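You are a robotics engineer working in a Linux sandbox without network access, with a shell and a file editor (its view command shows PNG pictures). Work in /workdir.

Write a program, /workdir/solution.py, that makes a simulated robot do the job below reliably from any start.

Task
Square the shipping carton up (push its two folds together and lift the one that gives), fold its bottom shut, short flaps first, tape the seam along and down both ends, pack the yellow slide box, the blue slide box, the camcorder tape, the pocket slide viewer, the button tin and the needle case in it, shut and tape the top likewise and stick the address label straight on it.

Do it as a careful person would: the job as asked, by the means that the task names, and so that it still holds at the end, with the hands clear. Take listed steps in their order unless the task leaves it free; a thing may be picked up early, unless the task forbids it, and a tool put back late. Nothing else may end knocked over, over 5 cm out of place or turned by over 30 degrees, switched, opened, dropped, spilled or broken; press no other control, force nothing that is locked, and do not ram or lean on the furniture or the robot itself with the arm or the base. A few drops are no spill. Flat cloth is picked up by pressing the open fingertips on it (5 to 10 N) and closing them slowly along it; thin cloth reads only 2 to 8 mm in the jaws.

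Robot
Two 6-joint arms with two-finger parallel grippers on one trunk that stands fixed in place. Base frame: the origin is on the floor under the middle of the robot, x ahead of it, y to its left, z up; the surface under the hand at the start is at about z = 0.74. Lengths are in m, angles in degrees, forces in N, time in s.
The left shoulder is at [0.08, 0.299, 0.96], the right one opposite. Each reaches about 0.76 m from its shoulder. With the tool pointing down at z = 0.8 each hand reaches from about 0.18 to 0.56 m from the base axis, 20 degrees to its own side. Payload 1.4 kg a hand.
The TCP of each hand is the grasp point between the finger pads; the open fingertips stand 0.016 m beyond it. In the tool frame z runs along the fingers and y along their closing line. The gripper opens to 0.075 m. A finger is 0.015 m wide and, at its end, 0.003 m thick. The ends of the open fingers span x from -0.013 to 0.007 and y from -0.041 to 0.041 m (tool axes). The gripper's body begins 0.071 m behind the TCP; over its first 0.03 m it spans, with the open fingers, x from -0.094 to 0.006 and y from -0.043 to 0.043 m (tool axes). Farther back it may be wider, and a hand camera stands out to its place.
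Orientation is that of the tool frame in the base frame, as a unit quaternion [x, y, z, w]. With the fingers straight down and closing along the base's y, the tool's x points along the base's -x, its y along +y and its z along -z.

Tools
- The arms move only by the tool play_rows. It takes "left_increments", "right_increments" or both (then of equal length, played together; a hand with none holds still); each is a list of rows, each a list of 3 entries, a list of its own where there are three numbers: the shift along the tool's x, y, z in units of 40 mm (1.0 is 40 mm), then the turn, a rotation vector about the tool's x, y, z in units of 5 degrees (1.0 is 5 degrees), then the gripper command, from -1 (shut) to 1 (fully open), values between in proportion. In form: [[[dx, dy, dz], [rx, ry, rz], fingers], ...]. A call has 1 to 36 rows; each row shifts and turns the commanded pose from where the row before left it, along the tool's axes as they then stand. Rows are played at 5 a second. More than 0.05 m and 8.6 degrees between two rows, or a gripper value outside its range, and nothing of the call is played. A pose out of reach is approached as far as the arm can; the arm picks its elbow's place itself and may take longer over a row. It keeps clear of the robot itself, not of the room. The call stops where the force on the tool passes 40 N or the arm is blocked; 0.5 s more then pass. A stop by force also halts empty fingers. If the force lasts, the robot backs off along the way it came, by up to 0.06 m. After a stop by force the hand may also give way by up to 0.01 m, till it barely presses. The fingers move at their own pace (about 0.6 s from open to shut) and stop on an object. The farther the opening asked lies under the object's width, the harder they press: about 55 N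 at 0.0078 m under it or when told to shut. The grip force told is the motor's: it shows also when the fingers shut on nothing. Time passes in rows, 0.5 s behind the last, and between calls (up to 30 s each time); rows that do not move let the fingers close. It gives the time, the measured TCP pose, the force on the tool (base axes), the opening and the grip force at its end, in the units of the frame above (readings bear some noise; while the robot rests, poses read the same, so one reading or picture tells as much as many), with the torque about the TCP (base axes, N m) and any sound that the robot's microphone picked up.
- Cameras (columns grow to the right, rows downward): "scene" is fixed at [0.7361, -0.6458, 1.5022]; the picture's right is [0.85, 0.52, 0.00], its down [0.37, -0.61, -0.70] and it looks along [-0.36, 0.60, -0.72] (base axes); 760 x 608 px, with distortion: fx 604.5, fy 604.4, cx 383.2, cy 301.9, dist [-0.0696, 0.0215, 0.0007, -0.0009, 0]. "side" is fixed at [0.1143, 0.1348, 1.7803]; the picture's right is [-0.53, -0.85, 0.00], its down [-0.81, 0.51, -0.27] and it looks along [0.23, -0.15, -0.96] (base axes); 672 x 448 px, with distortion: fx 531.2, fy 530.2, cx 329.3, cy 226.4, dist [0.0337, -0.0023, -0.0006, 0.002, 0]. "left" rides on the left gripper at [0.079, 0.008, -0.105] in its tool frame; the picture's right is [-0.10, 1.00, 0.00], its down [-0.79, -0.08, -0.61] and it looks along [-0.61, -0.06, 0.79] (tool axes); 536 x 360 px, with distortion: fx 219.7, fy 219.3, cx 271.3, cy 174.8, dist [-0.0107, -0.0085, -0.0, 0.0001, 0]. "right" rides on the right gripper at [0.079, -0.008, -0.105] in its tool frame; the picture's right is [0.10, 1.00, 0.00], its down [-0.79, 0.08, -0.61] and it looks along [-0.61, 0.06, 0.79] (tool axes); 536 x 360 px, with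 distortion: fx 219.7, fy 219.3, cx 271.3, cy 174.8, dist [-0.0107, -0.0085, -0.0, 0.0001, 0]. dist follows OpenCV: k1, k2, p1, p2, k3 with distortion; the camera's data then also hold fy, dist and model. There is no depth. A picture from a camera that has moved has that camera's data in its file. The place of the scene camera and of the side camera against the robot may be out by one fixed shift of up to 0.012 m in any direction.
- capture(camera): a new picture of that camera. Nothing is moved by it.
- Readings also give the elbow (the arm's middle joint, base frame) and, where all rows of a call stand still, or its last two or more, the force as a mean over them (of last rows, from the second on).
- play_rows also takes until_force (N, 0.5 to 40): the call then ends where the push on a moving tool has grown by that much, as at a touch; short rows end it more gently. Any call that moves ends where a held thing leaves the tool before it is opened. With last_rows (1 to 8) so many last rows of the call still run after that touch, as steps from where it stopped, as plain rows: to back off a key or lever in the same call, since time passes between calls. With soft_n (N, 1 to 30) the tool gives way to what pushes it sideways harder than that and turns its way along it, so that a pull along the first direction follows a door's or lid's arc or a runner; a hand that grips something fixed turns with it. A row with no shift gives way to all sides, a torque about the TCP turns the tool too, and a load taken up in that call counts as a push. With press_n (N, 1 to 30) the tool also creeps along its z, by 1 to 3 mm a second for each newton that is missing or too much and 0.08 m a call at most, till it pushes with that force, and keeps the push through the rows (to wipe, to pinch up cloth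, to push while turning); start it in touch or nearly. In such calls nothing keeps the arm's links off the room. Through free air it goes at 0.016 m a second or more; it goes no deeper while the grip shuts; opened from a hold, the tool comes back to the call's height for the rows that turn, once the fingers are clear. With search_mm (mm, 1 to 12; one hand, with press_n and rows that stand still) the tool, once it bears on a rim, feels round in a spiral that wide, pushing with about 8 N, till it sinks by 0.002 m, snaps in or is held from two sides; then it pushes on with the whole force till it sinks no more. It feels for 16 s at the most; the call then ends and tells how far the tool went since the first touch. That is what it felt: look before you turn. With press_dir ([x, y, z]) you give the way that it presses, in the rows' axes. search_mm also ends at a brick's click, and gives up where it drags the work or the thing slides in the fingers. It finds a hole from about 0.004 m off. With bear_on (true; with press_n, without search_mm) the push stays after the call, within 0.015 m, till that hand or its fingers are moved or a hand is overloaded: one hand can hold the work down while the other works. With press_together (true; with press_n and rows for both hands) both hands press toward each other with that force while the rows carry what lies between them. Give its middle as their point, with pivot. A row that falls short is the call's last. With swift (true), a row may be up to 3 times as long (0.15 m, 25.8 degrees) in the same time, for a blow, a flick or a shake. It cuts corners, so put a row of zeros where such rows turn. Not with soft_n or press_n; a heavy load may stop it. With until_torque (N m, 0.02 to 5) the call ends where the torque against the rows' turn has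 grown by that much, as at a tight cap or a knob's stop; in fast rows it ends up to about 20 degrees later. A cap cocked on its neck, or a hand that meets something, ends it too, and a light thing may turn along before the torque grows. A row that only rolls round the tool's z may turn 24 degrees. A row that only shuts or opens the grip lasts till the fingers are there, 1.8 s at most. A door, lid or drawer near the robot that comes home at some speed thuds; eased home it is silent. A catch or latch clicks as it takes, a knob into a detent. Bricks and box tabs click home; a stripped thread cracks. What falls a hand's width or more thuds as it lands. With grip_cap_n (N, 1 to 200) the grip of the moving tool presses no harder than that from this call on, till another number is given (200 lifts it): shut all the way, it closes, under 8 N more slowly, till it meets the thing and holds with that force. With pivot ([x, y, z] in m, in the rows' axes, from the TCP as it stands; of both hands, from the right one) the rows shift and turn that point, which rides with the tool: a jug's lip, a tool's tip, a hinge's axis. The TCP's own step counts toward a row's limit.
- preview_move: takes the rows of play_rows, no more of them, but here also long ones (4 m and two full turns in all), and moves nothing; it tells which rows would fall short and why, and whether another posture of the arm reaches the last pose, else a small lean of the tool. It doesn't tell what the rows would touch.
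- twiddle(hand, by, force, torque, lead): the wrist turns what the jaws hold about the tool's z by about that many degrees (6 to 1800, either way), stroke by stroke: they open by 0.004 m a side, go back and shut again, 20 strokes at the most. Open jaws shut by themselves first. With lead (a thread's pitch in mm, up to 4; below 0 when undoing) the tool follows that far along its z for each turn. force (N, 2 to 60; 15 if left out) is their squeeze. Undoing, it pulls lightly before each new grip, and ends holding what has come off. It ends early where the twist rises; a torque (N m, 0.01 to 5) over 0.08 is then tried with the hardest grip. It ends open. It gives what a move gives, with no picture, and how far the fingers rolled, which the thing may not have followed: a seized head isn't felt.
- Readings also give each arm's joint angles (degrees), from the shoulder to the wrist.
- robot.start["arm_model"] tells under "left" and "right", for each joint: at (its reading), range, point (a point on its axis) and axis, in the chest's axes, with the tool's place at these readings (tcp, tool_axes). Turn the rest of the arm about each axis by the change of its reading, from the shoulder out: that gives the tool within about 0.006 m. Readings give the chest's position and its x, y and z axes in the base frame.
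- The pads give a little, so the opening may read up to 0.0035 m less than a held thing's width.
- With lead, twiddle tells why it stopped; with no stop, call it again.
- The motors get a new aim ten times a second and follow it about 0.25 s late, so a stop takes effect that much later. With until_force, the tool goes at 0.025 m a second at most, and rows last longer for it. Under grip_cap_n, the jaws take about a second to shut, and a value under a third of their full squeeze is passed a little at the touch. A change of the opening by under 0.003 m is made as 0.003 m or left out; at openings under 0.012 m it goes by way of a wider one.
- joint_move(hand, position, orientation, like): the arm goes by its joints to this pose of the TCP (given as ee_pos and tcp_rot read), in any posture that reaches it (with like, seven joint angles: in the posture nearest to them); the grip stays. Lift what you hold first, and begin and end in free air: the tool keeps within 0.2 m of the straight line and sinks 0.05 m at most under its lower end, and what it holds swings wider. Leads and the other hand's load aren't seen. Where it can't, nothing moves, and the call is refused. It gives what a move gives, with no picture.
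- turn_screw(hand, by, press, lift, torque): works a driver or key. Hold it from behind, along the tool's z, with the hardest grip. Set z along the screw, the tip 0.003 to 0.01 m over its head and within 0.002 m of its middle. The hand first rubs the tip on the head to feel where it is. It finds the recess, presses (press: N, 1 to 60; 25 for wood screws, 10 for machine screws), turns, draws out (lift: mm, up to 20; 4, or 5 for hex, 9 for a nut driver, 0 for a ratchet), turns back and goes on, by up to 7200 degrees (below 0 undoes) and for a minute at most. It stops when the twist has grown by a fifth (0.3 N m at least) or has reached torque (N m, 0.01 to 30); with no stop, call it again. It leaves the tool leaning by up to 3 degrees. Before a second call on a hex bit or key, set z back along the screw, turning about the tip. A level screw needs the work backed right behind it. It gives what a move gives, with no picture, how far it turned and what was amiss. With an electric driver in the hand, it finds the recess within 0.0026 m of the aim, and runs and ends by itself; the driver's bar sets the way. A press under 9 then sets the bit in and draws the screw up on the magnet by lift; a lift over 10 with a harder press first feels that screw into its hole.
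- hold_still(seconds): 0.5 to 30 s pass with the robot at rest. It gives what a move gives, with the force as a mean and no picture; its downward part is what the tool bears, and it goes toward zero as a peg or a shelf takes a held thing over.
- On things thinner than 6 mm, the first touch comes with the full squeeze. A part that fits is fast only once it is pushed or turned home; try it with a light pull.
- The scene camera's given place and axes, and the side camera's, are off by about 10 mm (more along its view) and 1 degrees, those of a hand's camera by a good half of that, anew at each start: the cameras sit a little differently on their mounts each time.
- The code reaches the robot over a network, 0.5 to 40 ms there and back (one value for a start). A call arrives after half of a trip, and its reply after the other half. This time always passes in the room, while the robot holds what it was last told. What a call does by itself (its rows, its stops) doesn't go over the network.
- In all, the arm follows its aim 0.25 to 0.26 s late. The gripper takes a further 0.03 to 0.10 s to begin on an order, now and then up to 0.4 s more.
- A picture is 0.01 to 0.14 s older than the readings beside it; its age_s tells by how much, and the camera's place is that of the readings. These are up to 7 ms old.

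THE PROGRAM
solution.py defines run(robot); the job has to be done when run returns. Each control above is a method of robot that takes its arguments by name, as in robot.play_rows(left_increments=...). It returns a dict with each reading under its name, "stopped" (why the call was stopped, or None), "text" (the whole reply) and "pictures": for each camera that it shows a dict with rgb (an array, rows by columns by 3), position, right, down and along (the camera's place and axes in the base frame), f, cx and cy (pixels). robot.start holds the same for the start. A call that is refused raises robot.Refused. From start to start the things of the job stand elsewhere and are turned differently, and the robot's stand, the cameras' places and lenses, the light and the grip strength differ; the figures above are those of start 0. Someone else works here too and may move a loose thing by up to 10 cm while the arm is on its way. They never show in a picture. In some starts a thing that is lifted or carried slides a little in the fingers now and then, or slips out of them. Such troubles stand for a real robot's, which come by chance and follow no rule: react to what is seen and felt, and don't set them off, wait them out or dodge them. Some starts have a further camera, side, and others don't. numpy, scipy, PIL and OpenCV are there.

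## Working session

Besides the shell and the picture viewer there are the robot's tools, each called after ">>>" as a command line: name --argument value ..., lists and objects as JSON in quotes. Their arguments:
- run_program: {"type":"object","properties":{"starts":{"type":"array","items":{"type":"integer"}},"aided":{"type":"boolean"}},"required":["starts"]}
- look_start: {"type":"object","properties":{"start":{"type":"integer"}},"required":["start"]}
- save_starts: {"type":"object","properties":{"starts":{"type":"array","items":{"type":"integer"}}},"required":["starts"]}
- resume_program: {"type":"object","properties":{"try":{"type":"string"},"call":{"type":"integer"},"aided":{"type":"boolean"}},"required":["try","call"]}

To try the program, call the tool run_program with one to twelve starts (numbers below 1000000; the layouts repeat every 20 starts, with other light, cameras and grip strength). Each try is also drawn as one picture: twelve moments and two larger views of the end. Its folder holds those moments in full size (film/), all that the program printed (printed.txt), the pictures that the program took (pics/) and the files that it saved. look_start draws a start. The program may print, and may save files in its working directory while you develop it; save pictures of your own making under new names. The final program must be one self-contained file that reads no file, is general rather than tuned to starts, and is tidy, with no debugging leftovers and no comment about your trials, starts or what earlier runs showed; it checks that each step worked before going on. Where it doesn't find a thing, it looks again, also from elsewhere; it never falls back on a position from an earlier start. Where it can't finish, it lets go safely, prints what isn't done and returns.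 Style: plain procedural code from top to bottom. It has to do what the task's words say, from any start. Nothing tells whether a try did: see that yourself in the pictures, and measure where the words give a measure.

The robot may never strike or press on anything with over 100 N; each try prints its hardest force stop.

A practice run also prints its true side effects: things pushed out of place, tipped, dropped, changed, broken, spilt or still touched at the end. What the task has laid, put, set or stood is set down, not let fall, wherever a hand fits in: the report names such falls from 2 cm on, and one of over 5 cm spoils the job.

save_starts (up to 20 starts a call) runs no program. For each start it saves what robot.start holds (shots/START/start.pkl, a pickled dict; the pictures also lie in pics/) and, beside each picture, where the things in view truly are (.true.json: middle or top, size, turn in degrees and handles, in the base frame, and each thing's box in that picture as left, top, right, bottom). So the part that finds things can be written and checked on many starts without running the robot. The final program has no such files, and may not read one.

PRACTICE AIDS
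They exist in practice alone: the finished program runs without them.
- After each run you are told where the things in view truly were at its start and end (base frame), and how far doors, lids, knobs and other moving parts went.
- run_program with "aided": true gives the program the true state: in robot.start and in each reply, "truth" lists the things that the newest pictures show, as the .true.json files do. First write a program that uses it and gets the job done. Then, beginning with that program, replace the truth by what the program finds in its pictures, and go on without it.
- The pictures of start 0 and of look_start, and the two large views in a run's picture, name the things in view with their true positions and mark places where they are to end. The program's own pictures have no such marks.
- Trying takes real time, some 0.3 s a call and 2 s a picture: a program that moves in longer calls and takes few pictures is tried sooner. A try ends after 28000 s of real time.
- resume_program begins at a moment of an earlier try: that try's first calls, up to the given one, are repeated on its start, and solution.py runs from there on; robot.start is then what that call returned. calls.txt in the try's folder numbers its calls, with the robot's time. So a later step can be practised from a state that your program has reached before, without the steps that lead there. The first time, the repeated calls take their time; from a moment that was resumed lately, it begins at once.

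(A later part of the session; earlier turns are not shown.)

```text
truly, at the start (base frame, m): shipping carton middle [0.309, 0.099, 0.751], turned -89.0 degrees; yellow slide box middle [0.529, 0.388, 0.761], turned -80.0 degrees; shipping carton inside top [0.267, 0.099, 0.827], turned -89.0 degrees; blue slide box middle [0.446, 0.261, 0.764], turned -26.0 degrees; camcorder tape middle [0.331, 0.285, 0.758], turned 1.0 degrees; pocket slide viewer middle [0.245, 0.268, 0.766], turned 86.0 degrees; button tin middle [0.224, 0.371, 0.762], turned -89.0 degrees; needle case middle [0.319, 0.432, 0.759], turned 115.0 degrees; address label middle [0.423, -0.399, 0.824], turned -89.0 degrees; shipping carton back wall middle [0.312, -0.051, 0.76], turned to 178.0 degrees (shut 90.0, open 0.0); shipping carton back bottom flap middle [0.225, -0.052, 0.76], turned to 0.0 degrees (shut 90.0, open 0.0); shipping carton front bottom flap middle [0.223, 0.098, 0.751], turned to 0.0 degrees (shut 90.0, open 0.0); packing board middle [0.341, -0.005, 0.744], turned -89.0 degrees; shipping carton left wall middle [0.308, 0.134, 0.757], turned to 2.0 degrees (shut 90.0, open 0.0); shipping carton left bottom flap middle [0.226, 0.133, 0.757], turned to 0.0 degrees (shut 90.0, open 0.0); shipping carton right wall middle [0.312, -0.086, 0.753], turned to 2.0 degrees (shut 90.0, open 0.0)
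truly, at the end (base frame, m): yellow slide box middle [0.455, 0.011, 0.769], turned 134.0 degrees; shipping carton inside top [0.421, -0.017, 0.757], turned -48.0 degrees; blue slide box middle [0.395, -0.044, 0.769], turned -48.0 degrees; camcorder tape middle [0.431, 0.0, 0.793], turned -50.0 degrees; pocket slide viewer middle [0.498, -0.041, 0.773], turned 135.0 degrees; button tin middle [0.441, -0.097, 0.769], turned 119.0 degrees; needle case middle [0.395, -0.043, 0.794], turned -48.0 degrees; address label middle [0.414, -0.026, 0.849], turned 44.0 degrees; red tape gun middle [0.353, -0.259, 0.778], turned 6.0 degrees; label feeder middle [0.45, -0.399, 0.786], turned -89.0 degrees; shipping carton left top flap middle [0.375, 0.036, 0.843], turned to 89.8 degrees (shut 90.0, open 0.0); shipping carton back top flap middle [0.396, -0.047, 0.847], turned to 90.1 degrees (shut 90.0, open 0.0); shipping carton left wall middle [0.348, 0.064, 0.799], turned to 87.6 degrees (shut 90.0, open 0.0); shipping carton back wall middle [0.368, -0.073, 0.799], turned to 92.4 degrees (shut 90.0, open 0.0); shipping carton right top flap middle [0.471, -0.075, 0.843], turned to 89.8 degrees (shut 90.0, open 0.0); shipping carton front top flap middle [0.449, 0.009, 0.847], turned to 90.1 degrees (shut 90.0, open 0.0)
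truly, parts that move: shipping carton back wall turns from 90 (shut) to 0 (open) degrees: 178 at the start, 45 to 178 on the way, 92.4 at the end; shipping carton back bottom flap turns from 90 (shut) to 0 (open) degrees: 0 at the start, -11.5 to 90.3 on the way, 90 at the end; shipping carton front bottom flap turns from 90 (shut) to 0 (open) degrees: 0 at the start, -3.4 to 90.3 on the way, 90 at the end; shipping carton left wall turns from 90 (shut) to 0 (open) degrees: 2 at the start, 2 to 135 on the way, 87.6 at the end; shipping carton left bottom flap turns from 90 (shut) to 0 (open) degrees: 0 at the start, 0 to 107.8 on the way, 89.7 at the end; shipping carton right wall turns from 90 (shut) to 0 (open) degrees: 2 at the start, 2 to 135 on the way, 87.6 at the end; shipping carton left top flap turns from 90 (shut) to 0 (open) degrees: 0 at the start, 0 to 115 on the way, 89.8 at the end; shipping carton right bottom flap turns from 90 (shut) to 0 (open) degrees: -0 at the start, -0 to 108.2 on the way, 89.7 at the end
Not done: some of the seam still looks bare after three strips of tape.
Not done: some of the seam still looks bare after three strips of tape.

start 1006: the program ran to its end; ended at 999 s after 911 calls; force stops 0; side effects: none; picture: runs/070_start1006/film.png
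truly, at the start (base frame, m): shipping carton middle [0.308, 0.103, 0.751], turned -90.0 degrees; yellow slide box middle [0.425, 0.264, 0.764], turned 59.0 degrees; shipping carton inside top [0.266, 0.103, 0.827], turned -90.0 degrees; blue slide box middle [0.525, 0.421, 0.762], turned 90.0 degrees; camcorder tape middle [0.333, 0.289, 0.758], turned 0.0 degrees; pocket slide viewer middle [0.228, 0.288, 0.766], turned -90.0 degrees; button tin middle [0.228, 0.376, 0.762], turned -90.0 degrees; needle case middle [0.33, 0.405, 0.759], turned -23.0 degrees; address label middle [0.414, -0.396, 0.824], turned -90.0 degrees; shipping carton back wall middle [0.308, -0.046, 0.76], turned to 178.0 degrees (shut 90.0, open 0.0); shipping carton back bottom flap middle [0.222, -0.047, 0.76], turned to 0.0 degrees (shut 90.0, open 0.0); packing board middle [0.338, -0.001, 0.744], turned -90.0 degrees; shipping carton front bottom flap middle [0.222, 0.103, 0.751], turned to 0.0 degrees (shut 90.0, open 0.0); shipping carton right wall middle [0.308, -0.082, 0.753], turned to 2.0 degrees (shut 90.0, open 0.0); shipping carton right bottom flap middle [0.226, -0.082, 0.753], turned to -0.0 degrees (shut 90.0, open 0.0); shipping carton left wall middle [0.308, 0.139, 0.757], turned to 2.0 degrees (shut 90.0, open 0.0)
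truly, at the end (base frame, m): shipping carton middle [0.48, 0.032, 0.799], turned -51.0 degrees; yellow slide box middle [0.451, 0.003, 0.769], turned -51.0 degrees; blue slide box middle [0.397, -0.04, 0.769], turned -51.0 degrees; camcorder tape middle [0.438, -0.005, 0.793], turned -51.0 degrees; pocket slide viewer middle [0.5, -0.05, 0.773], turned -54.0 degrees; button tin middle [0.438, -0.093, 0.769], turned 117.0 degrees; needle case middle [0.395, -0.044, 0.794], turned -50.0 degrees; address label middle [0.426, -0.023, 0.849], turned 39.0 degrees; red tape gun middle [0.347, -0.256, 0.778], turned 4.0 degrees; label feeder middle [0.44, -0.397, 0.786], turned -90.0 degrees; shipping carton back top flap middle [0.395, -0.046, 0.847], turned to 90.1 degrees (shut 90.0, open 0.0); shipping carton left top flap middle [0.377, 0.039, 0.843], turned to 89.8 degrees (shut 90.0, open 0.0); shipping carton back wall middle [0.366, -0.07, 0.799], turned to 92.4 degrees (shut 90.0, open 0.0); shipping carton left wall middle [0.352, 0.067, 0.799], turned to 87.6 degrees (shut 90.0, open 0.0); shipping carton right top flap middle [0.469, -0.077, 0.843], turned to 89.8 degrees (shut 90.0, open 0.0); shipping carton right wall middle [0.494, -0.105, 0.799], turned to 87.6 degrees (shut 90.0, open 0.0)
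truly, parts that move: shipping carton back wall turns from 90 (shut) to 0 (open) degrees: 178 at the start, 45 to 178 on the way, 92.4 at the end; shipping carton back bottom flap turns from 90 (shut) to 0 (open) degrees: 0 at the start, -4 to 90.3 on the way, 90 at the end; shipping carton front bottom flap turns from 90 (shut) to 0 (open) degrees: 0 at the start, -5.4 to 90.3 on the way, 90.2 at the end; shipping carton right wall turns from 90 (shut) to 0 (open) degrees: 2 at the start, 2 to 135 on the way, 87.6 at the end; shipping carton right bottom flap turns from 90 (shut) to 0 (open) degrees: -0 at the start, -0 to 102.5 on the way, 89.7 at the end; shipping carton left wall turns from 90 (shut) to 0 (open) degrees: 2 at the start, 2 to 135 on the way, 87.6 at the end; shipping carton left bottom flap turns from 90 (shut) to 0 (open) degrees: 0 at the start, 0 to 97.9 on the way, 89.7 at the end; shipping carton left top flap turns from 90 (shut) to 0 (open) degrees: 0 at the start, 0 to 108.4 on the way, 89.8 at the end
```

```bash
cd /workdir && wc -l src/*.py && ls runs | tail -15
```

```text
   20 src/aid.py
  334 src/arm.py
   92 src/dbg.py
  317 src/find.py
  658 src/job.py
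  108 src/kin.py
   99 src/model.py
   99 src/run.py
  189 src/see.py
 1916 total
069_start13
069_start17
069_start4
069_start5
069_start8
070_start1006
070_start104
070_start205
070_start308
070_start412
070_start513
070_start617
070_start720
070_start802
070_start903
```

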